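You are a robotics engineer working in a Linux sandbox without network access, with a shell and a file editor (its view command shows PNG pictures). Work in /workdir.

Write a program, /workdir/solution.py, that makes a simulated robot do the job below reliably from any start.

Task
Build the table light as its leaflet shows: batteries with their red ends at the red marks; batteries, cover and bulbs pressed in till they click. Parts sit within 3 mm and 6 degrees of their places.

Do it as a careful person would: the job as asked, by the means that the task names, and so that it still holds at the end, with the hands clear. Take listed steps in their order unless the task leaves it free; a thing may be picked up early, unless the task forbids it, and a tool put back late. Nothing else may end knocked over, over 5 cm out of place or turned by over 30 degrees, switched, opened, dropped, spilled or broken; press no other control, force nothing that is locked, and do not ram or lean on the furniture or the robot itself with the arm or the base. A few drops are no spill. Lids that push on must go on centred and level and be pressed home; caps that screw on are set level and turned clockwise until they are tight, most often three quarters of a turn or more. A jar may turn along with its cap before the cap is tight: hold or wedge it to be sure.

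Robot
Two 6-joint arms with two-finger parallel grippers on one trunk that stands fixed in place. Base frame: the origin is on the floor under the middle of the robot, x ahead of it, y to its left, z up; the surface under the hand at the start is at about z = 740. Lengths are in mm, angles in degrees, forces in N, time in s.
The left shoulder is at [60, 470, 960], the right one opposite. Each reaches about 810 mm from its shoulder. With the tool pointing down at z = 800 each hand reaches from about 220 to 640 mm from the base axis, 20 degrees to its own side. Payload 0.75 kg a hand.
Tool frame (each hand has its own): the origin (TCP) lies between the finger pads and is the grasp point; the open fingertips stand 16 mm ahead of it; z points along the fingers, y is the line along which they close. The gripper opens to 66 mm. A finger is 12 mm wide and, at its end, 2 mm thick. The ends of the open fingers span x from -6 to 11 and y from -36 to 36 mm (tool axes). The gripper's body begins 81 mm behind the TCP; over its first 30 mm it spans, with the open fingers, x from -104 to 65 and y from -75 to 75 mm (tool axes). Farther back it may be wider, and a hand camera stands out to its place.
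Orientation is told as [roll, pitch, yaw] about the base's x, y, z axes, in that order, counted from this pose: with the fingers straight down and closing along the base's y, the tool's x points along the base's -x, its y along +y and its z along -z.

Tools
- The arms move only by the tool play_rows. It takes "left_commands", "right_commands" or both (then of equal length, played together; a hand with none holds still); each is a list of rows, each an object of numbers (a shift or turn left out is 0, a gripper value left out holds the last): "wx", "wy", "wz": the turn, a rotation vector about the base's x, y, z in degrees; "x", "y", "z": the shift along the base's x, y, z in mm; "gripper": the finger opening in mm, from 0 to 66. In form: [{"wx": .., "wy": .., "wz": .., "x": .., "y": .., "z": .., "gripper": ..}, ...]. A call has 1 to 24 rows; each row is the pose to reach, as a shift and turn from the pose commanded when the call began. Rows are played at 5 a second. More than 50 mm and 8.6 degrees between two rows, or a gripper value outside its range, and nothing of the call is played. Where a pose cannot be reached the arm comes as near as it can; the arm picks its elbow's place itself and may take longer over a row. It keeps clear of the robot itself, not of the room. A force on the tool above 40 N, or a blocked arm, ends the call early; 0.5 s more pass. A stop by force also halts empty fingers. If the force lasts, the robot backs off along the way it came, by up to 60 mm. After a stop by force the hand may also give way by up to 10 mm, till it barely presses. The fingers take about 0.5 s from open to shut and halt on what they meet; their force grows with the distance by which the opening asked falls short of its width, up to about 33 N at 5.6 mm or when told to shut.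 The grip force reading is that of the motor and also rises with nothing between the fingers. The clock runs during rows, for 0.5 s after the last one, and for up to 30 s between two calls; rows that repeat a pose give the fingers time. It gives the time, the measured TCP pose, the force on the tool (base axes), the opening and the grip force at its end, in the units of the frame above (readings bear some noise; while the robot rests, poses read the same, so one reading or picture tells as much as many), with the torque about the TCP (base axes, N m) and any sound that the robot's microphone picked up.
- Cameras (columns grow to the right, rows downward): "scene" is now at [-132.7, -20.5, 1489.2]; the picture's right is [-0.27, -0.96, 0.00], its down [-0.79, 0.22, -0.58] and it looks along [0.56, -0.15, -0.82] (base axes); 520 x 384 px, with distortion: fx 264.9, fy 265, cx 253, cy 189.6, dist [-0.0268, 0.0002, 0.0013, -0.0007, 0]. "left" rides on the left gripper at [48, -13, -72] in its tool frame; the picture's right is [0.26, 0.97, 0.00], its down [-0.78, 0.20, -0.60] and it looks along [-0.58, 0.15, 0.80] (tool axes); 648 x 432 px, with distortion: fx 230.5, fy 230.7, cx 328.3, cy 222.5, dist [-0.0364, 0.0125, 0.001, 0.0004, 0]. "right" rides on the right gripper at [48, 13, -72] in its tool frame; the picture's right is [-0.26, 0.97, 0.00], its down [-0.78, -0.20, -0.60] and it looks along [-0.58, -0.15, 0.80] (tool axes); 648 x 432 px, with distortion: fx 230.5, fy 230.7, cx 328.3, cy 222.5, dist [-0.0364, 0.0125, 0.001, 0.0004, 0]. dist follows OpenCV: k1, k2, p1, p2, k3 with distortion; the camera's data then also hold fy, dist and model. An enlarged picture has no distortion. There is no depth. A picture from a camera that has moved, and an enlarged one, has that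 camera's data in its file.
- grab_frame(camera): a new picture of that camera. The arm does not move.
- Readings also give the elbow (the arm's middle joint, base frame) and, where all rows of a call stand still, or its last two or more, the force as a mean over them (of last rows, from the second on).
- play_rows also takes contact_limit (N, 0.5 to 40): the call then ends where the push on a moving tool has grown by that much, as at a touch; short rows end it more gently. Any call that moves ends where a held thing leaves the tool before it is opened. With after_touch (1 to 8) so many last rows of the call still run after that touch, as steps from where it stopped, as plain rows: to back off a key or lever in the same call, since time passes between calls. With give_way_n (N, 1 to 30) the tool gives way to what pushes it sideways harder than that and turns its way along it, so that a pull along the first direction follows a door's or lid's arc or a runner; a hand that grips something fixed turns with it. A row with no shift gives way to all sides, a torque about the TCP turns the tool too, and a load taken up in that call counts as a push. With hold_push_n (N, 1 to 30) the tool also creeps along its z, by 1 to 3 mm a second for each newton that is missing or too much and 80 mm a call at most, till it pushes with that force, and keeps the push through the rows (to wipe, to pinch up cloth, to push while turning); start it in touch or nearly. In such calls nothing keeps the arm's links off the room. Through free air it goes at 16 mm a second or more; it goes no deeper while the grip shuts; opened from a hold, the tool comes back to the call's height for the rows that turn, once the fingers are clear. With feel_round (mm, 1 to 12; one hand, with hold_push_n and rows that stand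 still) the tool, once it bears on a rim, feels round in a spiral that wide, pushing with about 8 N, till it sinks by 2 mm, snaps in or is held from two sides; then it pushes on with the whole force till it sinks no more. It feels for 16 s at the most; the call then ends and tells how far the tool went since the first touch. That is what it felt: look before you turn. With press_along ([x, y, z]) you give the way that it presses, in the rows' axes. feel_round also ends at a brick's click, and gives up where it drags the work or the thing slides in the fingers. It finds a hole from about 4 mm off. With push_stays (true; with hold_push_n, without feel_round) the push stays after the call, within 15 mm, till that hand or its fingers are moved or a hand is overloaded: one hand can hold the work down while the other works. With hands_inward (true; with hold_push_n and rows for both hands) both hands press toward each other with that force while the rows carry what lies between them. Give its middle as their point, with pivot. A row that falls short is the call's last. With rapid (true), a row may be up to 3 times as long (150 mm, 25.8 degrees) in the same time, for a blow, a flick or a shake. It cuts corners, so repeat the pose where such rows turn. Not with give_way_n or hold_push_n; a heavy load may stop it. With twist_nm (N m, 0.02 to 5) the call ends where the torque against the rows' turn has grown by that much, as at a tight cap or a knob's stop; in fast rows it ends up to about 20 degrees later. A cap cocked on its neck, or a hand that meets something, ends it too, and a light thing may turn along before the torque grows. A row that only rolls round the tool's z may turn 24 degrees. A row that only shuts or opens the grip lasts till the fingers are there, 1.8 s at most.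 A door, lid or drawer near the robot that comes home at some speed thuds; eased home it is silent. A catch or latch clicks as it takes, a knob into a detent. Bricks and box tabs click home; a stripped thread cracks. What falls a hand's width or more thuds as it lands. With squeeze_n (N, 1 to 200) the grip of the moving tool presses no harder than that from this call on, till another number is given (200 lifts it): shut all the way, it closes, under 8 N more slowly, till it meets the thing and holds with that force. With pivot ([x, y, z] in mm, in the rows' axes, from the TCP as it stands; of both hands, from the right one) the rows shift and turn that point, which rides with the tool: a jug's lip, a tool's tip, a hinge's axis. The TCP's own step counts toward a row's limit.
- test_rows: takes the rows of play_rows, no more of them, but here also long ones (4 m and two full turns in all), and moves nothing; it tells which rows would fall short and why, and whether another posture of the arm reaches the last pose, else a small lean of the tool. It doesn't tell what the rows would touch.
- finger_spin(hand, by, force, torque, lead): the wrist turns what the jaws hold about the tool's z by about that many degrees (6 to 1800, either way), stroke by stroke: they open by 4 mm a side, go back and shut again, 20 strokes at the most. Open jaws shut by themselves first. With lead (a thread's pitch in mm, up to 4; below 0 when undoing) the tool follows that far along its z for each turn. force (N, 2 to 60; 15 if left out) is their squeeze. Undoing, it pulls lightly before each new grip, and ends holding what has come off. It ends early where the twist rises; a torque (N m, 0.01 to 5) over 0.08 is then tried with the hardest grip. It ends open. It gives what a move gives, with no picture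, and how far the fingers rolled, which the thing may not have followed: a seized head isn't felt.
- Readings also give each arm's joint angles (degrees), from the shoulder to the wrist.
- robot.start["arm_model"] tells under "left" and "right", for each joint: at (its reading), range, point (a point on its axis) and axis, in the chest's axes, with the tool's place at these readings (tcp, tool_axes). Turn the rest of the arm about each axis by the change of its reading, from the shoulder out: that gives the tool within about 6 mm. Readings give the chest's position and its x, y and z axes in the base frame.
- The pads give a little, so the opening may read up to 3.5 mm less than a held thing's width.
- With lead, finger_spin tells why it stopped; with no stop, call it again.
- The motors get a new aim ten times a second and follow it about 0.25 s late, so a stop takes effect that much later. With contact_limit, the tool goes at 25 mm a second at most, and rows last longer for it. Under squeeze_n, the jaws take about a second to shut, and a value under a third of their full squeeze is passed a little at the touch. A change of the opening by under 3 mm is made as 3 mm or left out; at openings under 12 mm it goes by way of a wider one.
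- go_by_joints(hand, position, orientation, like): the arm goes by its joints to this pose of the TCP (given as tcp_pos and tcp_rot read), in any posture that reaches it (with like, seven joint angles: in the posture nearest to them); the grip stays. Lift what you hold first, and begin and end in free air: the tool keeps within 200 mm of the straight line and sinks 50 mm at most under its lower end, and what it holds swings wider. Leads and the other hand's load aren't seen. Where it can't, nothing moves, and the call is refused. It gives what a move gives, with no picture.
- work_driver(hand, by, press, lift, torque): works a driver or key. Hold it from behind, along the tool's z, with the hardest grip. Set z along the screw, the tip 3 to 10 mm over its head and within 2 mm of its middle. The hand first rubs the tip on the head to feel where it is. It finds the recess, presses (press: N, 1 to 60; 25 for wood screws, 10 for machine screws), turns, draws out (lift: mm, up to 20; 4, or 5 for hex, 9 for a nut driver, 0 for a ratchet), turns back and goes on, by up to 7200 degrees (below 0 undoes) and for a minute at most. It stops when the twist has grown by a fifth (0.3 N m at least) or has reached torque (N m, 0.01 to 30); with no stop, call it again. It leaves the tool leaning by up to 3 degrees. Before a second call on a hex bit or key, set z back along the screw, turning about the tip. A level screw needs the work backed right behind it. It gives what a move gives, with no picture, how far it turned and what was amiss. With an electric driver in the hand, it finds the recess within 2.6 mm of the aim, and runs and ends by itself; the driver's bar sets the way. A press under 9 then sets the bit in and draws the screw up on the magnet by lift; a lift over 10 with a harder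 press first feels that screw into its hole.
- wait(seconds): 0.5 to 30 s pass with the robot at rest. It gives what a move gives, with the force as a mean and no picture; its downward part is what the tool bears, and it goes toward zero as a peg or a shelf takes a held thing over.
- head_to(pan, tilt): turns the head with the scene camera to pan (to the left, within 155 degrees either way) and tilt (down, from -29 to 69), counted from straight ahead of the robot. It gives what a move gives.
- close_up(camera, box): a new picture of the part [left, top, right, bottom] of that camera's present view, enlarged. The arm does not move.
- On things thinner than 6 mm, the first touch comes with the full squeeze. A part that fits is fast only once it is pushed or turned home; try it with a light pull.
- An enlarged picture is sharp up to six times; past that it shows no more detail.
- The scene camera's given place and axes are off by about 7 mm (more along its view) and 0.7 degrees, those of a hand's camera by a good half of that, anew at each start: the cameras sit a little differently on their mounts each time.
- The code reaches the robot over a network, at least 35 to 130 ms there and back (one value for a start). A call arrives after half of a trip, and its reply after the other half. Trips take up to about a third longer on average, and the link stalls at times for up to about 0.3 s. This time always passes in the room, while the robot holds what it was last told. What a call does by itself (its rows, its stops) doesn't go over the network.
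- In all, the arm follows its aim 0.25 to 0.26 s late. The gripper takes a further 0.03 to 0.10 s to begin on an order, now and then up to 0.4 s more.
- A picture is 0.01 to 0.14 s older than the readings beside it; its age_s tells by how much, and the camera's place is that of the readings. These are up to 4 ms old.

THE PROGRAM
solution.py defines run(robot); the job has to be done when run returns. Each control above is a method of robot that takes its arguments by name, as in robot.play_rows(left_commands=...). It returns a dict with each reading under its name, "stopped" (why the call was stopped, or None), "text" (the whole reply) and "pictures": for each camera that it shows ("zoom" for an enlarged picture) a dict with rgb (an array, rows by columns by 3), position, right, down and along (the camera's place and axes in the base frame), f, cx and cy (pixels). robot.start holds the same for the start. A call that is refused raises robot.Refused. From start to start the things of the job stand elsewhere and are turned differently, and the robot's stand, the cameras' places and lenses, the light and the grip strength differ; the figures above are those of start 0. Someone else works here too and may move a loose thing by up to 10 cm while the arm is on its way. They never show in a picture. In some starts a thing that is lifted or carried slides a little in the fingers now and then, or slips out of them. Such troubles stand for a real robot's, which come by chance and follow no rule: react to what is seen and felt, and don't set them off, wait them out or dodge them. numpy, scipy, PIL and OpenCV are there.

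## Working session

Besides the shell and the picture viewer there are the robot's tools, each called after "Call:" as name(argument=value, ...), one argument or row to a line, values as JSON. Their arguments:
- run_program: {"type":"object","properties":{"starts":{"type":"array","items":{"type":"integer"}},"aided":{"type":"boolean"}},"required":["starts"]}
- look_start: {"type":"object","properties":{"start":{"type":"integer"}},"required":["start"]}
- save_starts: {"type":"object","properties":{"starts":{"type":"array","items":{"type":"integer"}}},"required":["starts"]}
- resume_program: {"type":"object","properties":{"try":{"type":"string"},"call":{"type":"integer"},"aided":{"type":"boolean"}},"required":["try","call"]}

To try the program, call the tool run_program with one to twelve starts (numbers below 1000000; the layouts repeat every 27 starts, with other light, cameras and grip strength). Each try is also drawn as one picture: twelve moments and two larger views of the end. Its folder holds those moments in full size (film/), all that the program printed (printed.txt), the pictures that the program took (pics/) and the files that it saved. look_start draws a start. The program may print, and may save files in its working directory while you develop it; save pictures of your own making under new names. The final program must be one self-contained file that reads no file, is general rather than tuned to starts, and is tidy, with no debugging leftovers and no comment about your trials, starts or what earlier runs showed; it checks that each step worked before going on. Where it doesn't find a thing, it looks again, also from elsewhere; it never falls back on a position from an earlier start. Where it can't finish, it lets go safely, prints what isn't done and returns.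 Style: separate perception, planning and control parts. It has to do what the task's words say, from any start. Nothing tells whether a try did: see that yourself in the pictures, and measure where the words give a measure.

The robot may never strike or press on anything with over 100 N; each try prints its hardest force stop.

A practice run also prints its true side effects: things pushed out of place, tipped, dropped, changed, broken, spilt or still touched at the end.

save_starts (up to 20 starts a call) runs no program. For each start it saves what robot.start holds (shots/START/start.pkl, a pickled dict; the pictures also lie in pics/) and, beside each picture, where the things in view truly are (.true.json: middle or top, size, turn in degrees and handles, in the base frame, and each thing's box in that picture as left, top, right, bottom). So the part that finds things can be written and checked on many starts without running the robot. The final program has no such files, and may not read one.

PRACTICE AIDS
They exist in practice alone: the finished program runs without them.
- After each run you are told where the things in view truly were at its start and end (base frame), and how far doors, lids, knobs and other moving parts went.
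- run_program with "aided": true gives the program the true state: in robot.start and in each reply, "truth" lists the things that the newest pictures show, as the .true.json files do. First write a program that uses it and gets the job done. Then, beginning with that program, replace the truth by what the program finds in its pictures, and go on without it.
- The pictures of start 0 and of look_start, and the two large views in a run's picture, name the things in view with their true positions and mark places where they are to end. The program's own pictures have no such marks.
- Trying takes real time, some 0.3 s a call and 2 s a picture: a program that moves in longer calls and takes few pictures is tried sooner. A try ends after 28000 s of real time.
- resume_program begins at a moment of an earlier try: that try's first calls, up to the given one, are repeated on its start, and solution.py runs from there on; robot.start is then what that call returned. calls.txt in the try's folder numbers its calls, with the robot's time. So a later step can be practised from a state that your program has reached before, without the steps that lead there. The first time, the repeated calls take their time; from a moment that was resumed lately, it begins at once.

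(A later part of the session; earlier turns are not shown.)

```bash
cd /workdir && cat src/c_things.py src/b_shapes.py; cat tools/show.py
```

```text
# ======================================================================================
# The kit, as measured on the things themselves (mm, each in its own frame)
# ======================================================================================

TABLE_Z = 740.0
MAT_TOP = 8.0
MAT_TINT = (-0.9, -0.1, 1.0)
WOOD_TINT = (0.9, 0.1, -1.0)

BOARD_TOP = 30.0
HOLES = [np.array([50.0 * i, 28.0, BOARD_TOP]) for i in range(-2, 3)]
HOLDER_Y = -27.0
BAYS = [np.array([x, HOLDER_Y, 39.4]) for x in (-28.45, 28.45)]
BATTERY_WITH_NUB = 50.2
RED_MARKS = [np.array([x, HOLDER_Y, 42.0]) for x in (-1.5, 55.4)]
PEG = 18.0
PIN = 8.0
KIT_STEMS = (60.0, 60.0, 80.0, 80.0, 100.0)
DISH_BELOW_TOP = 15.0
RACK_HOLES = [np.array([x, y, 27.0]) for x, y in
              ((-115, -72), (-115, 0), (-115, 72), (-50, -36), (-50, 36))]
SMALL_RACK_HOLES = [np.array([30.0, 44.0 * i, 17.0]) for i in range(-2, 3)]


def base_shape(covered):
    boxes = [((-125, 125), (-55, 55), (0, BOARD_TOP), ANY, 6, False)]
    marks = [circle_edges(hole, 9.2, BRASS, 24) for hole in HOLES]
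    marks += [circle_edges(hole - 0.1 * UP, 6.3, DARK, 24) for hole in HOLES]
    if covered:
        bounds = COVER.bounds[0] + [[0], [HOLDER_Y], [BOARD_TOP]]
        return Blocks(boxes + [(*bounds, DARK, 2.5, True)], marks)
    across = (HOLDER_Y - 10.65, HOLDER_Y + 10.65)
    cheeks = [(xs, across, (32.4, 38.9)) for xs in ((-56, -41.8), (-15.3, 15.3), (41.8, 56))]
    walls = [(xs, across, (32.4, 41.5)) for xs in ((-56.85, -53.9), (-3, 3), (53.9, 56.85))]
    boxes += [((-60, 60), (HOLDER_Y - 11, HOLDER_Y + 11), (BOARD_TOP, 32.4), DARK, 2.5, True)]
    boxes += [(*bounds, DARK, 2.5, False) for bounds in cheeks + walls]
    marks += [outline_edges((x - 1.5, x + 1.5), (y - 7.1, y + 7.1), z, TINT["red"], 2)
              for x, y, z in RED_MARKS]
    return Blocks(boxes, marks)


def tray_shape():
    """The mat that carries the two racks and the battery cradles."""
    boxes = [((-170, 170), (-125, 125), (0, MAT_TOP), MAT_TINT, 8, False),
             ((-140, -25), (-105, 105), (MAT_TOP, 27), WOOD_TINT, 6, True),
             ((15, 45), (-105, 105), (MAT_TOP, 17), WOOD_TINT, 6, True)]
    marks = [circle_edges(hole, 6.6, DARK, 16) for hole in RACK_HOLES]
    marks += [circle_edges(hole, 3.6, DARK, 14) for hole in SMALL_RACK_HOLES]
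    cradles = [((88, 112), (y - 2.5, y + 2.5), (MAT_TOP, 19)) for y in (-66, -34, 34, 66)]
    return Blocks(boxes, marks, cradles)


def stem_shape(length):
    top = length
    return Turned([([(0, 4.3), (1.8, 5.8), (PEG, 5.8)], BRASS),
                   ([(PEG, 7.4), (top - 18, 7.4)], BRASS),
                   ([(top - 18, 19.5), (top - 15, 19.5)], ANY),
                   ([(top - 15, 15.4), (top - 10.9, 15.4), (top - 8.1, 13.2)], DARK),
                   ([(top - 8.1, 7.0), (top, 7.0)], DARK)],
                  [(top - 0.1, 3.8, DARK, (1, 0))], step=1.8)


def shade_shape(colour):
    return Turned([([(0, 18.75), (40, 18.75)], TINT[colour])], [(39.9, 15.9, DARK, (1, 0))], step=2.2)


COVER = Blocks([((-63.5, 63.5), (-14.5, 14.5), (0, 21.2), DARK, 2.0, True)])
BASE = base_shape(covered=False)
COVERED_BASE = base_shape(covered=True)
TRAY = tray_shape()
MAT = Blocks([((-170, 170), (-125, 125), (0, MAT_TOP), MAT_TINT, 8, False)])
LEAFLET = Blocks([((0, 3), (-210, 210), (0, 297), MAT_TINT, 10, True)])
LEAFLET_LEAN = pose(rot((0, 30, 0)))
STEMS = {length: stem_shape(length) for length in sorted(set(KIT_STEMS))}
SHADES = {colour: shade_shape(colour) for colour in TINT}
BULB = Turned([([(0, 1.9), (1.5, 3.0), (PIN, 3.0)], ANY),
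               ([(PIN, 6.35), (17.2, 6.35)], DARK),
               ([(17.2, 6.0), (21.1, 7.52), (28.1, 7.52), (34, 5.55), (37.9, 2.55), (39.1, 0.4)], ANY)],
              step=1.0)
BATTERY = Turned([([(0, 7.0), (35.55, 7.0)], TINT["blue"]), ([(35.55, 7.0), (48.75, 7.0)], TINT["red"])],
                 [(35.55, 7.0, (0.8, 0.0, -0.8), (0, -1))], step=1.2)


# ======================================================================================
# Shapes: what the things look like (edges to match) and what room they take (solids)
# ======================================================================================

# How the log colour changes on stepping over an edge into a thing. ANY has no set way.
ANY = (0.0, 0.0, 0.0)
DARK = (-0.33, -0.33, -0.33)
BRASS = (0.7, 0.7, -1.4)
TINT = {"red": (1.0, -0.8, -0.2), "yellow": (0.5, 0.5, -1.0), "green": (-1.0, 1.0, 0.0),
        "purple": (0.1, -1.0, 0.9), "blue": (-0.8, 0.0, 0.8)}
NO_EDGES = np.zeros((0, 12))


class Solid:
    """A convex body: its corners and the planes (n . x + d <= 0) that bound it."""

    def __init__(self, corners):
        hull = ConvexHull(corners)
        self.corners = np.asarray(corners, float)[hull.vertices]
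        self.planes = np.unique(hull.equations.round(5), axis=0)

    @classmethod
    def box(cls, xs, ys, zs):
        return cls([(x, y, z) for x in xs for y in ys for z in zs])

    @classmethod
    def turned(cls, profile):
        turn = np.linspace(0, 2 * np.pi, 16, endpoint=False)
        return cls([(r * np.cos(a), r * np.sin(a), z) for z, r in profile for a in turn])

    def skin(self, step):
        """Points on the body's surface, about step apart, among them its corners."""
        rows = [self.corners]
        for a, b, c in self.corners[ConvexHull(self.corners).simplices]:
            n = int(max(np.linalg.norm(b - a), np.linalg.norm(c - a), np.linalg.norm(c - b)) / step * 2) + 1
            i, j = np.triu_indices(n + 1)
            rows.append(a + (b - a) * i[:, None] / n + (c - a) * (1 - j[:, None] / n))
        points = np.vstack(rows)
        sides = (np.abs(points @ self.planes[:, :3].T + self.planes[:, 3]) < 0.01).sum(axis=1)
        points = points[np.argsort(-sides, kind="stable")]
        tree, free, kept = cKDTree(points), np.ones(len(points), bool), []
        for i in range(len(points)):
            if free[i] or i < len(self.corners):
                kept.append(i)
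                free[tree.query_ball_point(points[i], 0.8 * step)] = False
        return points[kept]

    def met_at(self, points, eye, swell):
        """At what share of the way from the eye to each point the body, swollen by so many mm,
        is met; 1 if it is not."""
        start = eye @ self.planes[:, :3].T + self.planes[:, 3] - swell
        rate = (points - eye) @ self.planes[:, :3].T
        cross = -start / np.where(np.abs(rate) < 1e-9, 1e-9, rate)
        enter = np.maximum(np.where(rate <= -1e-9, cross, 0.0).max(axis=1), 0.0)
        leave = np.minimum(np.where(rate > -1e-9, cross, 1.0).min(axis=1), 1.0)
        return np.where(enter < leave, enter, 1.0)

    def hides(self, points, eye, swell):
        return self.met_at(points, eye, swell) < 1


def outside_by(excess):
    """The signed distance to a body, from how far points exceed its bounds along each axis."""
    return np.linalg.norm(np.maximum(excess, 0), axis=-1) + np.minimum(excess.max(axis=-1), 0)


def line_edges(a, b, outward, tint, step):
    """Edge samples as rows: point, tangent, outward direction, tint."""
    a, b = np.array(a, float), np.array(b, float)
    n = max(2, int(np.linalg.norm(b - a) / step))
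    share = (np.arange(n)[:, None] + 0.5) / n
    return np.c_[a + share * (b - a), np.tile(np.r_[unit(b - a), outward, tint], (n, 1))]


def circle_edges(centre, radius, tint, n):
    turn = (np.arange(n) + 0.5) * 2 * np.pi / n
    out = np.c_[np.cos(turn), np.sin(turn), np.zeros(n)]
    return np.c_[np.array(centre) + radius * out, np.cross(UP, out), out, np.tile(tint, (n, 1))]


def outline_edges(xs, ys, z, tint, step):
    (x0, x1), (y0, y1) = xs, ys
    sides = [((x0, y0), (x1, y0), (0, -1)), ((x0, y1), (x1, y1), (0, 1)),
             ((x0, y0), (x0, y1), (-1, 0)), ((x1, y0), (x1, y1), (1, 0))]
    return np.vstack([line_edges((*a, z), (*b, z), (*o, 0), tint, step) for a, b, o in sides])


def box_silhouette(bounds, eye, tint, step, foot=True):
    """The edges of a box that part a face turned to the eye from one turned away."""
    rows = [NO_EDGES]
    for i, j, k in ((0, 1, 2), (0, 2, 1), (1, 2, 0)):
        for si, sj in ((0, 0), (0, 1), (1, 0), (1, 1)):
            seen_i = (eye[i] - bounds[i][si]) * (2 * si - 1) > 0
            seen_j = (eye[j] - bounds[j][sj]) * (2 * sj - 1) > 0
            if seen_i != seen_j and (foot or (j, sj) != (2, 0)):
                a, b, out = np.zeros((3, 3))
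                a[i], a[j], a[k] = bounds[i][si], bounds[j][sj], bounds[k][0]
                b[i], b[j], b[k] = a[i], a[j], bounds[k][1]
                out[i], out[j] = 2 * si - 1, 2 * sj - 1
                rows.append(line_edges(a, b, out, tint, step))
    return np.vstack(rows)


def own_edges(rows, eye, solids, tints):
    """Drops the samples that a thing hides itself, and those with their own tint behind them."""
    for solid in solids:
        rows = rows[~solid.hides(rows[:, :3], eye, -0.15)]
    for solid, tint in zip(solids, tints):
        if any(tint):
            beyond = rows[:, :3] + 0.4 * rows[:, 6:9]
            behind = solid.hides(beyond + 60 * unit(beyond - eye), eye, 0.0)
            rows = rows[~(behind & np.all(rows[:, 9:] == tint, axis=1))]
    return rows


class Blocks:
    """A thing of boxes with marks on them. A box is (xs, ys, zs, tint, step, foot);
    a plain one is (xs, ys, zs) and only takes room."""

    def __init__(self, boxes, marks=(), plain=()):
        self.boxes = boxes
        self.marks = np.vstack([NO_EDGES, *marks])
        self.bounds = np.array([box[:3] for box in (*boxes, *plain)], float)
        self.solids = [Solid.box(*bounds) for bounds in self.bounds]

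    def distance(self, points):
        return np.min([outside_by(np.maximum(bounds[:, 0] - points, points - bounds[:, 1]))
                       for bounds in self.bounds], axis=0)

    def edges(self, eye):
        rows = np.vstack([NO_EDGES] + [box_silhouette(box[:3], eye, *box[3:]) for box in self.boxes])
        return np.vstack([own_edges(rows, eye, self.solids, [box[3] for box in self.boxes]),
                          own_edges(self.marks, eye, self.solids, [])])


class Turned:
    """A thing that is round about its z: pieces (profile of (z, radius), tint), and rings
    (z, radius, tint, way) where the colour changes; way points from the tint to the rest,
    as (radial, axial)."""

    def __init__(self, pieces, rings=(), step=1.5):
        self.pieces, self.rings, self.step = pieces, rings, step
        self.solids = [Solid.turned(profile) for profile, _ in pieces]
        self.tints = [tint for _, tint in pieces]
        self.length = max(z for profile, _ in pieces for z, _ in profile)
        self.radius = max(r for profile, _ in pieces for _, r in profile)

    def distance(self, points):
        r, z = np.hypot(points[:, 0], points[:, 1]), points[:, 2]
        return np.min([outside_by(np.c_[r - max(radius for _, radius in profile),
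                                        np.maximum(profile[0][0] - z, z - profile[-1][0])])
                       for profile, _ in self.pieces], axis=0)

    def edges(self, eye):
        off, rows = max(np.hypot(eye[0], eye[1]), 1e-6), []
        for profile, tint in self.pieces:
            outline = [(profile[0][0], 0.0), *profile, (profile[-1][0], 0.0)]
            normals = [unit([z1 - z0, r0 - r1]) for (z0, r0), (z1, r1) in zip(outline, outline[1:])]
            for i, (z, r) in enumerate(profile):
                ring = self._ring(z, r, tint, unit(normals[i] + normals[i + 1]))
                ahead = off * ring[:, 0] / r - r
                seen = [n[0] * ahead + n[1] * (eye[2] - z) > 0 for n in normals[i:i + 2]]
                rows.append(ring[seen[0] != seen[1]])
            for (z0, r0), (z1, r1), n in zip(profile, profile[1:], normals[1:]):
                cos = (r0 - n[1] / n[0] * (eye[2] - z0)) / off
                if abs(cos) < 0.97 and z1 - z0 > 1.6:
                    for sin in np.array([-1, 1]) * np.sqrt(1 - cos * cos):
                        rows.append(line_edges((r0 * cos, r0 * sin, z0), (r1 * cos, r1 * sin, z1),
                                               (cos * n[0], sin * n[0], n[1]), tint, self.step))
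        turned_eye = np.array([off, 0.0, eye[2]])
        marks = np.vstack([NO_EDGES] + [self._ring(*ring) for ring in self.rings])
        rows = np.vstack([own_edges(np.vstack(rows), turned_eye, self.solids, self.tints),
                          own_edges(marks, turned_eye, self.solids, [])])
        spin = np.array([[eye[0], eye[1], 0], [-eye[1], eye[0], 0], [0, 0, off]]) / off
        rows[:, :9] = (rows[:, :9].reshape(-1, 3) @ spin).reshape(-1, 9)
        return rows

    def _ring(self, z, r, tint, way):
        rows = circle_edges((0, 0, z), r, tint, max(8, int(2 * np.pi * r / self.step)))
        rows[:, 6:9] = way[0] * rows[:, 6:9] + way[1] * UP
        return rows


CAUTION = {"stem": (2.0, 1.5), "leaflet": (3.0, 2.0), "mat": (-1.5, 0.3), "tray": (-1.0, 0.4), "base": (0.0, 0.3)}


class Thing:
    """A shape at a pose T. Berth is the room that has to stay round it; care, how much it
    matters to leave more; misfits, the ranks of the seats in which it would not click."""

    def __init__(self, name, shape, T, berth=None, care=None):
        self.name, self.shape, self.T = name, shape, T
        usual = CAUTION.get(name, (0.6, 0.5))
        self.berth, self.care = (usual[0] if berth is None else berth), (usual[1] if care is None else care)
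        corners = np.vstack([solid.corners for solid in shape.solids])
        self.middle = (corners.min(axis=0) + corners.max(axis=0)) / 2
        self.reach = np.linalg.norm(corners - self.middle, axis=1).max()
        self.corners, self.credit, self.misfits = corners, 1.0, set()

    @property
    def centre(self):
        return apply(self.T, self.middle)

    def distance(self, points):
        return self.shape.distance(apply(inv(self.T), points))
"""show.py RUN n1 n2 ...: overlays of noted views -> v/a.png"""
exec(open('/workdir/tools/lib.py').read())
def unpack(fn):
    class U(pickle.Unpickler):
        def persistent_load(s,k): return None if k.startswith('_N') else eval(k,globals())
    return U(open(fn,'rb')).load()
def rundir(r): return _g.glob(f'/workdir/runs/{r}*')[0]
def noted(r,n): return unpack(_g.glob(f'{rundir(r)}/dbg/{int(n):04d}_*.pkl')[0])
if __name__=='__main__':
    ims=[]; r=sys.argv[1]; W=int(os.environ.get('W',500))
    for n in sys.argv[2:]:
        if '_' in n: r=n; continue
        D=noted(r,n); v=D['view']; v.rgb=np.clip((v.rgb/255.)**.75*265,0,255).astype(np.uint8)
        im=draw(v,[] if os.environ.get('RAW') else [visible_edges(v,t.shape,t.T,[o for o in D['others'] if o.name!=t.name or t.name=='stem' and np.linalg.norm(o.centre-t.centre)>15]) for t in D['things']],W/v.size[0]); cv2.putText(im,n,(3,14),0,.5,(0,0,255),1); ims.append(im)
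    sheet(ims,min(len(ims),max(1,1500//W)))
def stream(fn):
    with open(fn,'rb') as f:
        while True:
            try: yield pickle.load(f)
            except EOFError: return
```

```bash
cd /workdir && awk '$1>=400 && $1<=422 || $1>=518 && $1<=536' runs/026_*/log.txt | cut -c1-170; ls runs/026_*/dbg | tr '\n' ' ' | cut -c1-3000 | tail -c 900
```

```text
400 c762 1017s guide share=0.86 n=97 d=[-0.2 0.1 0.5 -0.1 -0.1 0.0]
408 c769 1025s close k=7 off=[-0.0 -0.9 -2.7]
409 c769 1025s lined miss=[-0.0 -0.9 6.3 -0.4 0.0 -0.1] f=[-0.7 0.2 0.8] q=[66.8 30 90.6 -6.8 51.9 51.4]
411 c771 1027s enter N=3.00 miss=[-1.0 -0.9 1.6 -0.4 0.3 0.1] f=[0.2 1.6 0.9] click=0
412 c772 1028s press N=3.00 miss=[0.2 0.3 1.3 -0.0 0.2 0.0] f=[-0.3 -1.4 9.8] click=0 w=37.10
413 c773 1030s press N=9.00 miss=[-0.4 -0.5 -3.9 -0.4 0.4 0.0] f=[-0.3 0.5 11.3] click=0 w=36.70
415 c775 1032s held share=0.97 n=108 d=[-0.4 -0.0 -4.9 -0.6 -0.7 0.0] w=36.70
416 c775 1032s guide share=1.00 n=36 d=[0.8 -0.9 2.6 0.1 0.1 0.0]
417 c775 1032s seated off=[-1.9 -0.3 -0.5 -0.1 -0.1 -0.0] home=True f=[-0.6 -2.7 -0.5]
419 c778 1036s guide share=0.87 n=38 d=[0.1 -0.1 -0.0 -0.1 -0.1 0.0]
420 c778 1036s loose share=0.98 n=134 like=0.67
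421 c778 1036s stayed off=[-2.2 -0.3 2.7 0.1 0.1 0.0]
422 c778 1036s MOVE part=red shade at=[222 -148 764] arm=right cost=0.82 to=[460 22 797] seat=True
518 c850 1141s held share=0.88 n=116 d=[-0.0 -0.0 -0.0 0.1 0.0 -0.0] w=37.20
519 c850 1141s guide share=0.82 n=114 d=[-0.0 0.2 0.1 -0.1 -0.7 -0.0]
526 c856 1149s close k=6 off=[0.1 -0.3 -0.5]
527 c856 1149s lined miss=[0.1 -0.3 8.5 0.4 0.0 0.3] f=[-5.2 -6.7 -0.4] q=[57.6 43 64.5 -12.7 54.8 40.7]
529 c858 1151s enter N=3.00 miss=[-0.0 0.9 1.8 0.2 0.1 0.3] f=[-1.2 -3.5 2.3] click=0
530 c859 1152s press N=3.00 miss=[1.1 1.1 1.6 0.2 -0.2 0.4] f=[-2.8 -5.9 4.6] click=0 w=37.20
531 c860 1154s press N=9.00 miss=[2.0 3.0 0.1 0.5 -0.4 0.6] f=[1.2 0.1 9.9] click=0 w=37.50
533 c862 1155s held share=0.87 n=91 d=[-0.3 0.1 -2.0 0.6 2.9 -0.1] w=37.20
534 c862 1155s guide share=0.92 n=13 d=[1.4 1.7 0.3 -0.3 0.2 -0.0]
535 c862 1155s TROUBLE why=stem: not found where it was
536 c873 1160s base share=0.71 place=[356 21.1 -162.7]
 0434_held.pkl 0437_held.pkl 0438_guide.pkl 0440_held.pkl 0441_guide.pkl 0454_held.pkl 0455_guide.pkl 0458_guide.pkl 0459_loose.pkl 0464_loose.pkl 0473_held.pkl 0476_held.pkl 0477_guide.pkl 0479_held.pkl 0480_guide.pkl 0493_held.pkl 0494_guide.pkl 0497_guide.pkl 0498_loose.pkl 0503_loose.pkl 0512_held.pkl 0515_held.pkl 0516_guide.pkl 0518_held.pkl 0519_guide.pkl 0533_held.pkl 0534_guide.pkl 0536_base.pkl 0539_held.pkl 0540_guide.pkl 0542_held.pkl 0543_guide.pkl 0557_held.pkl 0558_guide.pkl 0560_base.pkl 0563_held.pkl 0564_guide.pkl 0566_held.pkl 0567_guide.pkl 0580_held.pkl 0581_guide.pkl 0586_held.pkl 0600_loose.pkl 0609_held.pkl 0612_held.pkl 0613_guide.pkl 0615_held.pkl 0616_guide.pkl 0629_held.pkl 0630_guide.pkl calls.pkl data.pkl state_444.pkl state_527.pkl state_607.pkl state_639.pkl state_690.pkl state_719.pkl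 state_744.pkl state_778.pkl state_807.pkl state_836.pkl state_931.pkl 
```

```bash
cd /workdir && W=500 python3 tools/show.py 026 400 416 419 420 519 534
```

```text
(no output)
```

View /workdir/v/a.png

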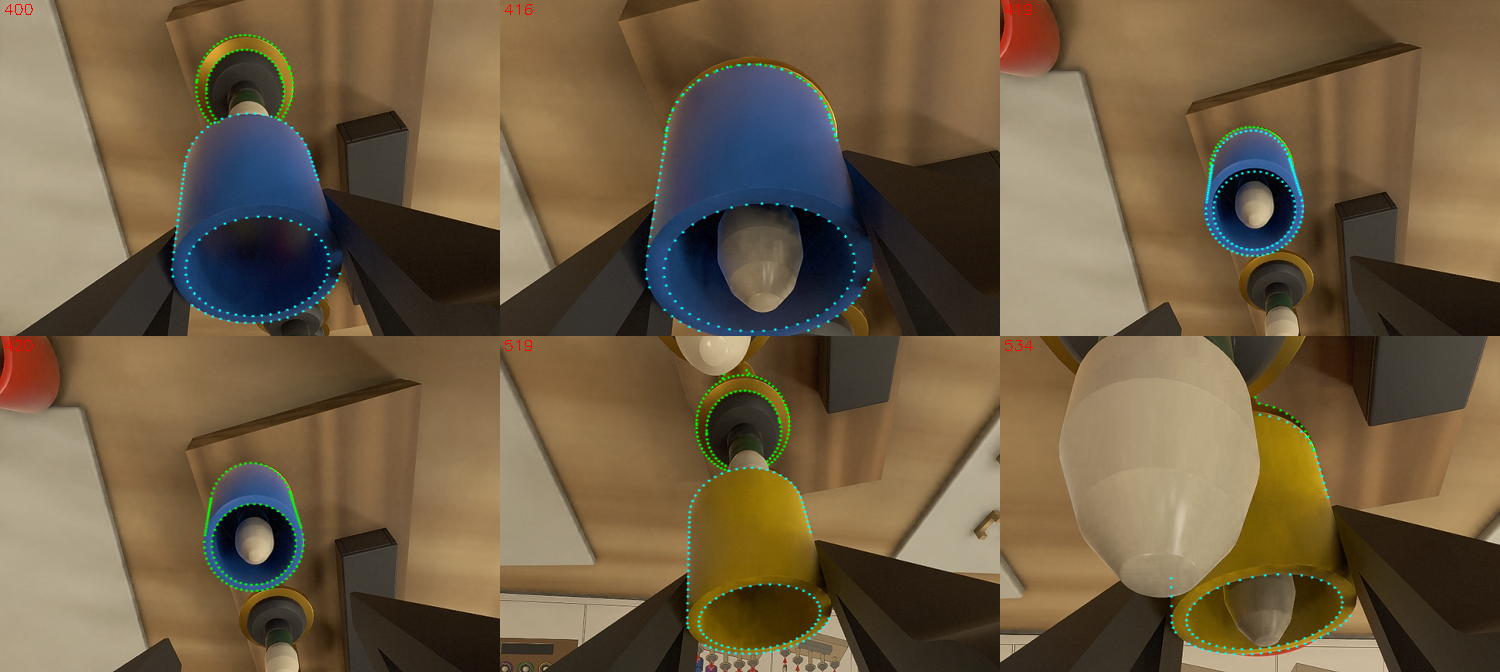

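```bash
cd /workdir && cat src/m_control.py src/n_scout.py
```

```text
# ======================================================================================
# Control, part 1: moving a soft arm
# ======================================================================================

# A joint rests short of its aim, by LAG_UP after it went up and by LAG_DOWN after it went down.
LAG_UP = np.array([0.25, -0.35, -0.05, 0.25, 0.2, 0.4])
LAG_DOWN = np.array([-0.3, -1.6, -1.2, -0.2, -0.2, -0.35])
STIFFNESS = np.array([3.5, 3.8, 4.5, 1.0, 2.2, 0.5])  # N m for a degree
PLAY = LAG_UP - LAG_DOWN
AIM_JITTER = 0.3  # mm by which the motors' aim is off anew with each shift
RANDOM = np.random.default_rng(0)


class Trouble(Exception):
    """A step did not go as planned."""


class Backlash:
    """Many guesses at how far each joint's aim may lead or trail it before the joint moves."""

    def __init__(self, lag, slack, count=400):
        scatter = RANDOM.normal(size=(3, count, 6))
        self.width = PLAY * np.exp(0.25 * scatter[0])
        self.lead = lag + self.width * np.clip((1 - slack) / 2 + 0.2 * scatter[1], 0, 1) + 0.06 * scatter[2]

    def follows(self, lag, count=None):
        """How far the joints move, by each of so many guesses, when their aim is lag ahead."""
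        return lag - np.clip(lag, self.lead[:count] - self.width[:count], self.lead[:count])

    def learn(self, lag, moved, jitter):
        """Keeps the guesses that explain how the joints moved."""
        self.lead += 0.02 * RANDOM.standard_t(3, size=self.lead.shape)
        self.width *= np.exp(0.02 * RANDOM.normal(size=self.lead.shape))
        errors = self.follows(lag + jitter * RANDOM.normal(size=(8, *self.lead.shape))) - moved
        for j, weight in enumerate(((1 + (errors / 0.07) ** 2) ** -3).sum(axis=0).T):
            kept = RANDOM.choice(len(weight), len(weight), p=weight / weight.sum())
            self.lead[:, j], self.width[:, j] = self.lead[kept, j], self.width[kept, j]


class Arm:
    """One arm: what it reads, what it is told, and where that truly puts the tool."""

    def __init__(self, robot, hand, calibration):
        self.robot, self.hand, self.calibration = robot, hand, calibration
        self.take(robot.start)
        self.lens = robot.start["pictures"][hand]
        self.said_mount = inv(forward(hand, self.q)) @ said_pose(self.lens)
        self.aim, self.slack, self.opening = self.q.copy(), np.zeros(6), FULL_OPENING
        self.clicks, self.load, self.backlash = 0, None, None
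        self.misses, self.astray = [], False  # tool poses at which work failed; whether the aim is in doubt

    def take(self, reply):
        self.reply, self.q = reply, read_posture(reply, self.hand)
        self.width = reply[self.hand + "_width"]
        self.force = np.array(reply[self.hand + "_ft_force"], float)

    @property
    def offsets(self):
        return self.calibration.offsets(self.hand)

    @property
    def mount(self):
        return self.said_mount @ self.calibration.mount_error(self.hand)

    @property
    def tool(self):
        return self.tool_at(self.q)

    def tool_at(self, q):
        return forward(self.hand, q + self.offsets)

    def posture_for(self, T):
        return inverse(self.hand, T) - self.offsets

    def view_from(self, T):
        """A stand-in for the view that the open hand's camera would have with the tool at T."""
        return View(self.lens["rgb"], 1.1 * self.lens["f"], (self.lens["cx"], self.lens["cy"]), T @ self.mount,
                    finger_blinds(self.mount, FULL_OPENING))

    def reset_to(self, q):
        """Goes to a posture by the robot's own way, which leaves no doubt about the aim."""
        T = forward(self.hand, q)
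        turn = Rotation.from_matrix(T[:3, :3] @ TOOL_DOWN).as_euler("xyz", degrees=True)
        before = self.q
        self.call("go_by_joints", hand=self.hand, position=T[:3, 3].tolist(), orientation=turn.tolist(),
                  like=np.insert(q, 2, 0.0).tolist())
        self.aim, self.slack, self.astray = np.array(q, float), np.clip(self.q - before, -1, 1), False

    def call(self, control, **arguments):
        """Has the robot move. Raises Trouble if it refuses, is stopped or falls short."""
        try:
            self.take(getattr(self.robot, control)(**arguments))
        except self.robot.Refused as refusal:
            raise Trouble(f"the {self.hand} arm refused: {refusal}") from None
        self.clicks += any(sound in str(self.reply.get("heard")) for sound in ("snap", "click"))
        note('heard', what=self.reply['heard']) if 'heard' in self.reply else None  #D
        fault = self.reply["stopped"] or next((key for key in self.reply if "out of reach" in key), None)
        if fault:
            self.aim, self.slack, self.astray = self.q.copy(), np.zeros(6), True
            raise Trouble(f"the {self.hand} arm stopped: {fault}")

    def play(self, aims, opening=None, **options):
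        """Plays one row for each aim."""
        self.opening = self.opening if opening is None else float(np.clip(opening, 0, FULL_OPENING))
        for first in range(0, len(aims), 24):
            part, origin = aims[first:first + 24], forward(self.hand, self.aim)
            rows = [dict(zip(("x", "y", "z", "wx", "wy", "wz"), twist_between(origin, T).tolist()))
                    for T in forward(self.hand, np.array(part))]
            if opening is not None:
                rows = [dict(row, gripper=self.opening) for row in rows]
            self.call("play_rows", **{self.hand + "_commands": rows}, **options)
            for aim in part:
                self.slack = np.clip(self.slack + 2 * (aim - self.aim) / PLAY, -1, 1)
                self.aim = np.array(aim)

    def follow(self, postures, opening=None, speed=44.0, rest=0):
        """Moves through the postures at up to speed mm a row, aiming ahead by the joints' lag."""
        slack, aims, at = self.slack, [], self.q
        for goal in postures:
            for q in in_steps(self.hand, [at, goal], speed, 7.0 * speed / 44)[1:]:
                slack = np.clip(slack + 3 * (q - at) / PLAY, -1, 1)
                aims.append(q + LAG_DOWN + (slack + 1) / 2 * PLAY)
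                at = q
            aims.append(aims[-1])
        aims = in_steps(self.hand, [self.aim, *aims[:-1]], *((140, 24) if speed > 50 else (49, 8.4)))[1:]
        self.play([*aims, *[aims[-1]] * rest], opening, **({"rapid": True} if speed > 50 else {}))

    @property
    def sag(self):
        """How far the aim is off the joints in free air, apart from their play."""
        return self.aim - self.q - self.slack * PLAY / 2

    def glide(self, T, step=10.0, sag=None, **options):
        """Moves the tool straight to T, at step mm a row, aiming as far off as the joints now sag."""
        twist, sag = twist_between(self.tool, T), self.sag if sag is None else sag
        count = int(max(np.linalg.norm(twist[:3]) / step, np.linalg.norm(twist[3:]) / 5)) + 1
        slack, at, aims = self.slack, self.q, []
        for k in range(1, count + 1):
            q = self.posture_for(twist_pose(twist * k / count, self.tool[:3, 3]) @ self.tool)
            slack = np.clip(slack + (q - at) / 0.08, -1, 1)
            aims.append(q + sag + slack * PLAY / 2)
            at = q
        self.play([*in_steps(self.hand, [self.aim, *aims], 49, 8.4)[1:], aims[-1]], **options)
        self.backlash = Backlash(self.aim - self.q, self.slack)

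    def creep(self, point, goal):
        """Shifts the aim once, so that a point of the tool is likely to come nearest to the goal.
        A shift without a turn is what the arm makes most surely."""
        origin, centre = forward(self.hand, self.aim), apply(self.tool, point)
        moves = jacobian(self.hand, self.q + self.offsets, centre)[:3]
        turns = np.linalg.inv(jacobian(self.hand, self.aim, origin[:3, 3]))[:, :3]
        jitter = AIM_JITTER * RANDOM.normal(size=(24, 3)) @ turns.T
        miss = shift = goal - centre
        for scatter in (5, 2, 0.6, 0.2):
            shifts = np.vstack([shift, shift + scatter * RANDOM.normal(size=(150, 3))])
            lag = (self.aim - self.q + shifts @ turns.T)[:, None]
            made = self.backlash.follows(lag + jitter, len(jitter))
            onward = self.backlash.follows(lag - made - 3 * turns[:, 2], len(jitter))
            cost = (miss - made @ moves.T) ** 2 @ (1, 1, 0.12) + (onward @ moves.T + 3 * UP) ** 2 @ (0.3, 0.3, 0.02)
            shift = shifts[(cost.mean(axis=1) + 0.0005 * (shifts ** 2).sum(axis=1)).argmin()]
        count, before = int(np.linalg.norm(shift) / 8) + 1, self.q
        self.play([inverse(self.hand, shifted(origin, shift * k / count)) for k in [*range(1, count + 1), count]])
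        self.backlash.learn(self.aim - before, self.q - before, AIM_JITTER * np.linalg.norm(turns, axis=1))
        note('~creep', hand=self.hand, miss=miss, shift=shift, left=goal - apply(self.tool, point), dq=self.q - before, lag=self.aim - self.q)  #D

    def close_in(self, point, goal, tolerance, up=UP):
        """Lowers a point of the tool to the goal in ever smaller steps, till it is within the
        tolerance of it sideways or is held up. Gives how far it stays above."""
        free, over = self.force @ up, np.inf
        for k in range(9):
            off, before = apply(self.tool, point) - goal, over
            over, aside = off @ up, np.linalg.norm(np.cross(off, up))
            held_up = self.force @ up - free > 6 and before - over < 1.5
            if over < 1.3 and aside < tolerance * (1 + k / 8) or held_up or k > 5 and over > 4:
                break
            self.creep(point, goal + max(0.45 * over - 1, over - 12, 0) * up)
        note('close', k=k, off=apply(self.tool, point) - goal)  #D
        return (apply(self.tool, point) - goal) @ up

    def lowered(self, aim, by):
        return aim + self.posture_for(shifted(self.tool, -by * UP)) - self.q

    def press(self, aim, point, newtons, stir=0.0):
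        """Presses straight down at a point of the tool, from the aim at which it just touches.
        The aim then goes round in a spiral, up to stir mm wide."""
        J = jacobian(self.hand, self.q + self.offsets, apply(self.tool, point))
        aims = list(np.linspace(self.aim, aim - newtons * np.degrees(J[2]) / 1000 / STIFFNESS, 4)[1:])
        widths = stir * np.array([0.4, 0.5, 0.6, 0.7, 0.8, 0.9, 1, 1, 1, 1, 1, 1, 0.5, 0] if stir else [0])
        shifts = widths[:, None] * about(2, 60 * np.arange(len(widths)))[:, 0]
        self.play(aims + list(inverse(self.hand, shifted(forward(self.hand, aims[-1]), shifts))))

    def relax(self, sag):
        """Takes the load off the tool and leaves it where it is."""
        self.play(np.linspace(self.aim, self.q + sag, 4)[1:])
        self.slack = np.zeros(6)

    def set_opening(self, opening, **options):
        self.play([self.aim] * 3, opening, **options)


# ======================================================================================
# Control, part 2: looking round the bench
# ======================================================================================

ROOF = block("roof", (150, 760), (-700, 700), (700, 882))
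# Where a hand looks at its side of the bench: (x from the middle of the mat, distance, lean).
SIDE_STOPS = [(0, 330, 20), (110, 290, 30), (-130, 290, 30), (0, 300, 35)]
BASE_STOPS = [(260, 45), (230, 55)]
HEAD_POSES = [(0, 52), (-7, 47), (7, 57)]


class Crew:
    """Both arms and the cameras. One arm works at a time, while the other is parked."""

    def __init__(self, robot):
        self.calibration = Calibration()
        self.eyes = Eyes(robot, self.calibration)
        self.arms = [Arm(robot, hand, self.calibration) for hand in SIDE]

    def travel(self, arm, goal, things, opening=None):
        self.park(things, but=arm)
        way, room = route(arm, goal, things, max(arm.width, opening or 0), arm.load)
        note('travel', goal=goal.round(), room=room, n=len(way)) if room < 3 else None  #D
        arm.follow(way, opening, speed=90 if arm.load is None else 44, rest=3)
        note('~travel', hand=arm.hand, q=arm.q, goal=goal, lag=arm.aim - arm.q, slack=arm.slack)  #D

    def park(self, things, but=None):
        for arm in self.arms:
            goal, speed = (PARKED, 90) if arm.load is None else (READY, 44)
            if arm is not but and np.abs(arm.q - goal).max() > 10:
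                arm.follow(route(arm, goal, things, arm.width, arm.load)[0], speed=speed)

    def back_off(self, arm):
        """After a stop, lifts the hand clear and makes sure of its aim again."""
        for _ in range(3):
            if arm.astray:
                with suppress(Trouble):
                    arm.follow([raised(arm, arm.q, np.clip(TABLE_Z + 190 - arm.tool[2, 3], 25, 110))], speed=20)
                    arm.reset_to(raised(arm, arm.q, 8))

    def retire(self, arm, bench):
        """Parks an arm for good; what it still holds is set down on its mat first."""
        self.back_off(arm)
        if arm.load is not None:
            mat = bench.tray if arm.hand == "left" else bench.mat
            load = apply(arm.tool, arm.load)
            above = shifted(arm.tool, apply(mat.T, (-90, -115, 60)) - (*load.mean(axis=0)[:2], load[:, 2].min()))
            self.travel(arm, arm.posture_for(above), bench.obstacles())
            arm.glide(shifted(above, -50 * UP), 8)
            arm.set_opening(FULL_OPENING)
            arm.load = None
        self.park(bench.obstacles(), but=next(other for other in self.arms if other is not arm))


class Scout:
    """Finds out what is where."""

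    def __init__(self, crew):
        self.crew, self.calibration, self.eyes = crew, crew.calibration, crew.eyes
        self.bench, self.marks, self.views = None, [], []
        self.fingers_seen = dict.fromkeys(SIDE, 0.6)

    def survey(self):
        """Maps the bench, calibrates the arms on it and reads the leaflet; gives the leaflet's steps."""
        for arm in self.crew.arms:
            arm.reset_to(PARKED)
        steps = None
        for pan, tilt in HEAD_POSES:
            self.eyes.aim_head(pan, tilt)
            if self.bench is None:
                self._map_bench()
            if self.bench is not None:
                steps = self._read_leaflet()
            if steps:
                break
        else:
            raise Trouble("the base, the mats or the leaflet cannot be made out")
        self.bench.seats = [seat for step in steps for seat in step]
        self._tour(self.crew.arms, calibrating=True)
        self.marks.remove(self.bench.base)
        self._search()
        return steps

    def _map_bench(self):
        view = self.eyes.overview()
        found = [find_base(view, BASE)]
        if found[0][0] is None:
            return
        y, aside = found[0][0].T[1, 3], np.arange(190, 350, 60)
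        found += [find_mat(view, "tray", TRAY, y + aside), find_mat(view, "mat", MAT, y - aside)]
        wide = self.eyes.from_head([(x, y, z) for x, z in ((590, TABLE_Z), (900, 1020)) for y in (-420, 400)])
        leaflet = find_leaflet(wide)[0]
        note('wide', wide, [leaflet] if leaflet else [])  #D
        if leaflet is None or any(thing is None for thing, _ in found):
            return
        for thing, fit in found:
            self.calibration.add_landmark(thing.name, thing.T)
            self.calibration.sight(view, thing.name, fit)
        self.calibration.solve()
        self.marks, self.views = [thing for thing, _ in found], [view]
        self.bench = Bench(*self.marks, leaflet)
        self.leaflet_seen = (wide, inv(wide.T) @ leaflet.T)

    def _read_leaflet(self):
        wide, seen = self.leaflet_seen
        leaflet = self.bench.leaflet
        leaflet.T = self.calibration.camera(wide.source) @ seen
        view = self.eyes.from_head(apply(leaflet.T, [(0, y, z) for y in (-215, 215) for z in (-5, 300)]))
        leaflet.T = track(leaflet, [view], (), spread(4, 4, 4, 0.5, 0.5, 1)).T
        self.leaflet_seen = (view, inv(view.T) @ leaflet.T)
        reading = read_leaflet(view, leaflet)
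        note('leaflet', view, [leaflet], reading=reading)  #D
        return reading and building_steps(*reading)

    def _side_of(self, arm):
        """The mat on an arm's side, and spots all over the ground where parts of that side may be."""
        mat, ys = (self.bench.tray, (-240, 201)) if arm.hand == "left" else (self.bench.mat, (-160, 201))
        return mat, apply(mat.T, [(x, y, 10) for x in range(-200, 201, 40) for y in range(*ys, 40)])

    def _cover(self, views, spots):
        """How well the views show each spot; each steep view adds 1."""
        return sum((view.shows(spots) * np.clip((unit(view.eye - spots)[:, 2] - 0.6) / 0.3, 0, 1)
                    for view in views if view.source[0] != "scene"), np.zeros(len(spots)))

    def _tour(self, arms, calibrating=False):
        for arm in arms:
            mat = self._side_of(arm)[0]
            for k, (x, distance, lean) in enumerate(SIDE_STOPS):
                self.look_at(arm, apply(mat.T, (x, 0, 15)), distance, lean, mat, calibrating)
                if calibrating and self.fingers_seen[arm.hand] < 0.92:
                    self._sight_fingers(arm)
                if calibrating and k % 2 == 0:
                    self.look_at(arm, self.bench.base.centre, *BASE_STOPS[k // 2], self.bench.base, True)

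    def _sight_fingers(self, arm):
        ends = [(x, y, z) for x in (-15, 18) for y in (-52, 52) for z in (-14, 20)]
        view = self.eyes.from_hand(arm, apply(arm.tool, ends))
        fit = find_fingers(view, arm.said_mount)
        note('fingers', view, share=fit.share, n=fit.count, off=twist_between(np.eye(4), fit.T))  #D
        if fit.share > self.fingers_seen[arm.hand]:
            self.fingers_seen[arm.hand] = fit.share
            self.calibration.sight_fingers(arm.hand, arm.said_mount, fit)

    def look_at(self, arm, target, distance, lean, mark=None, calibrating=False):
        """Takes a view of the target from above; None if the arm finds no place for that."""
        bench, calibration = self.bench, self.calibration
        things = [ROOF, TRUNK, Thing("leaflet", LEAFLET, bench.leaflet.T, berth=25.0)]
        q = np.vstack([viewpoints(arm, target, distance * k, -UP, lean) for k in (1, 1.25)])
        q = q[arm_gaps(arm, q, FULL_OPENING, things).min(axis=1) > 0] if len(q) else q
        if not len(q):
            return None
        spots = apply(mark.T, mark.corners) if mark is bench.base else self._side_of(arm)[1]
        spots = spots if mark else target + 50 * directions(20) * [1, 1, 0.3]
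        eyes = (arm.tool_at(q) @ arm.mount)[:, None, :3, 3]
        cover = in_sight(arm, q, spots, FULL_OPENING) * np.clip((unit(eyes - spots)[..., 2] - 0.6) / 0.3, 0, 1)
        score = (3 if mark is bench.base else 20) * (cover * 0.3 ** self._cover(self.views, spots)).mean(axis=1)
        score -= np.abs(q - arm.q).max(axis=1) / 100
        if calibrating:
            score += [calibration.gain((arm.hand, each, forward(arm.hand, each) @ arm.said_mount), target, mark.name)
                      for each in q]
        self.crew.travel(arm, q[score.argmax()], things, FULL_OPENING)
        view = self.eyes.from_hand(arm, np.vstack([target, spots[in_sight(arm, arm.q[None], spots, FULL_OPENING)[0]]]), 0.55)
        sighted = [self._sight(view, thing) for thing in sorted(self.marks, key=lambda thing: thing is not mark)]
        note('tour', view, self.marks, hand=arm.hand, q=arm.q.round(), ok=sighted)  #D
        if any(sighted) or not calibrating:
            self.views.append(view)
        return view

    def _sight(self, view, mark):
        """Betters the calibration by a landmark, if the view shows enough of it."""
        calibration = self.calibration
        if len(visible_edges(view, mark.shape, mark.T)) < 50 or view.scale(mark.centre) < 0.7:
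            return False
        doubt = 2 * calibration.doubt(view.source, mark.centre, mark.name)
        fit = align(mark, [view], (), doubt + spread(3, 3, 3, 1, 1, 1), 2, track(mark, [view], (), doubt).T)
        if fit.share < 0.6 or fit.count < 50:
            return False
        calibration.sight(view, mark.name, fit)
        calibration.solve()
        for thing in self.marks:
            thing.T = calibration.landmark(thing.name)
        for each in (view, *self.views):
            each.T = calibration.camera(each.source)
        leaflet_view, seen = self.leaflet_seen
        self.bench.leaflet.T = calibration.camera(leaflet_view.source) @ seen
        return True

    def _search(self, rounds=3):
        """Finds the loose parts in the views, and looks again where some are missing or doubtful."""
        bench, checked = self.bench, []
        for more in range(rounds, -1, -1):
            bench.parts = [part for part in bench.parts if part not in bench.loose or part.credit > SURE]
            search = Search(bench, self.views)
            if "cover" in bench.missing():
                search.find_cover()
            if not bench.clutter and self.views[0].source[0] == "scene":
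                search.find_clutter()
            for name in sorted(set(bench.missing()) & set(KINDS), key=lambda name: -KINDS[name].stencils[0].shape.radius):
                search.find(KINDS[name], bench.missing()[name])
            for part in bench.loose:
                bench.settle(part)
            doubtful = [part.centre for part in bench.loose if part.credit <= SURE
                        and all(np.linalg.norm(part.centre - point) > 25 for point in checked)]
            note('search', missing=bench.missing(), doubtful=[(p.name, p.centre.round(), round(p.credit, 2)) for p in bench.loose if p.credit <= SURE])  #D
            if not more or not (doubtful or bench.missing()):
                break
            for point in doubtful[:3]:
                checked.append(point)
                self._look_closer(point)
            for arm in self._arms_for(bench.missing()):
                spots = self._side_of(arm)[1]
                for _ in range(2):
                    nearby = np.linalg.norm(spots[:, None] - spots, axis=2) < 70
                    self._look_closer(spots[(nearby @ 0.2 ** self._cover(self.views, spots)).argmax()])

    def _arms_for(self, names):
        hands = {"right" if name == "cover" or "shade" in name else "left" for name in names}
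        return [arm for arm in self.crew.arms if arm.hand in hands]

    def _look_closer(self, point):
        for arm in sorted(self.crew.arms, key=lambda arm: np.linalg.norm(SHOULDER[arm.hand] - point)):
            if self.look_at(arm, point, 230, 45) is not None:
                return

    def seek(self, lost):
        """Seeks a part that is not where it was: round there first, then all over the bench."""
        self.bench.parts, self.views = [part for part in self.bench.parts if part is not lost], []
        self._look_closer(np.r_[lost.centre[:2], TABLE_Z + 15])
        if self.views:
            self._search(rounds=0)
        if lost.name in self.bench.missing() or any(part.credit <= SURE for part in self.bench.loose):
            self.take_stock()

    def take_stock(self):
        """Forgets the loose parts, and finds them and the base afresh."""
        bench = self.bench
        self.crew.park(bench.obstacles())
        self.eyes.aim_head(*HEAD_POSES[0])
        self.views = [self.eyes.overview()]
        bench.parts = bench.riders
        self.find_base(self.views[0])
        self._tour(self._arms_for(bench.missing()))
        self._search()

    def find_base(self, overview=None):
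        """Finds the base again, near where it was or else anywhere on the bench."""
        bench = self.bench
        for pan, tilt in HEAD_POSES:
            if overview is None:
                self.crew.park(bench.obstacles())
                self.eyes.aim_head(pan, tilt)
                overview = self.eyes.overview()
            fit = refind_base(overview, Joined([bench.base, *bench.riders]), bench.base.T)
            note('base', overview, [Thing('base', Joined([bench.base, *bench.riders]), fit.T)], share=fit.share, place=flat_place(fit.T)) if fit else None  #D
            if fit:
                return bench.move_base(flat_pose(*overview.at_height(overview.project(fit.T[:3, 3]), TABLE_Z)[:2],
                                                 flat_place(fit.T)[2]))
            overview = None
        raise Trouble("the base cannot be found")
```

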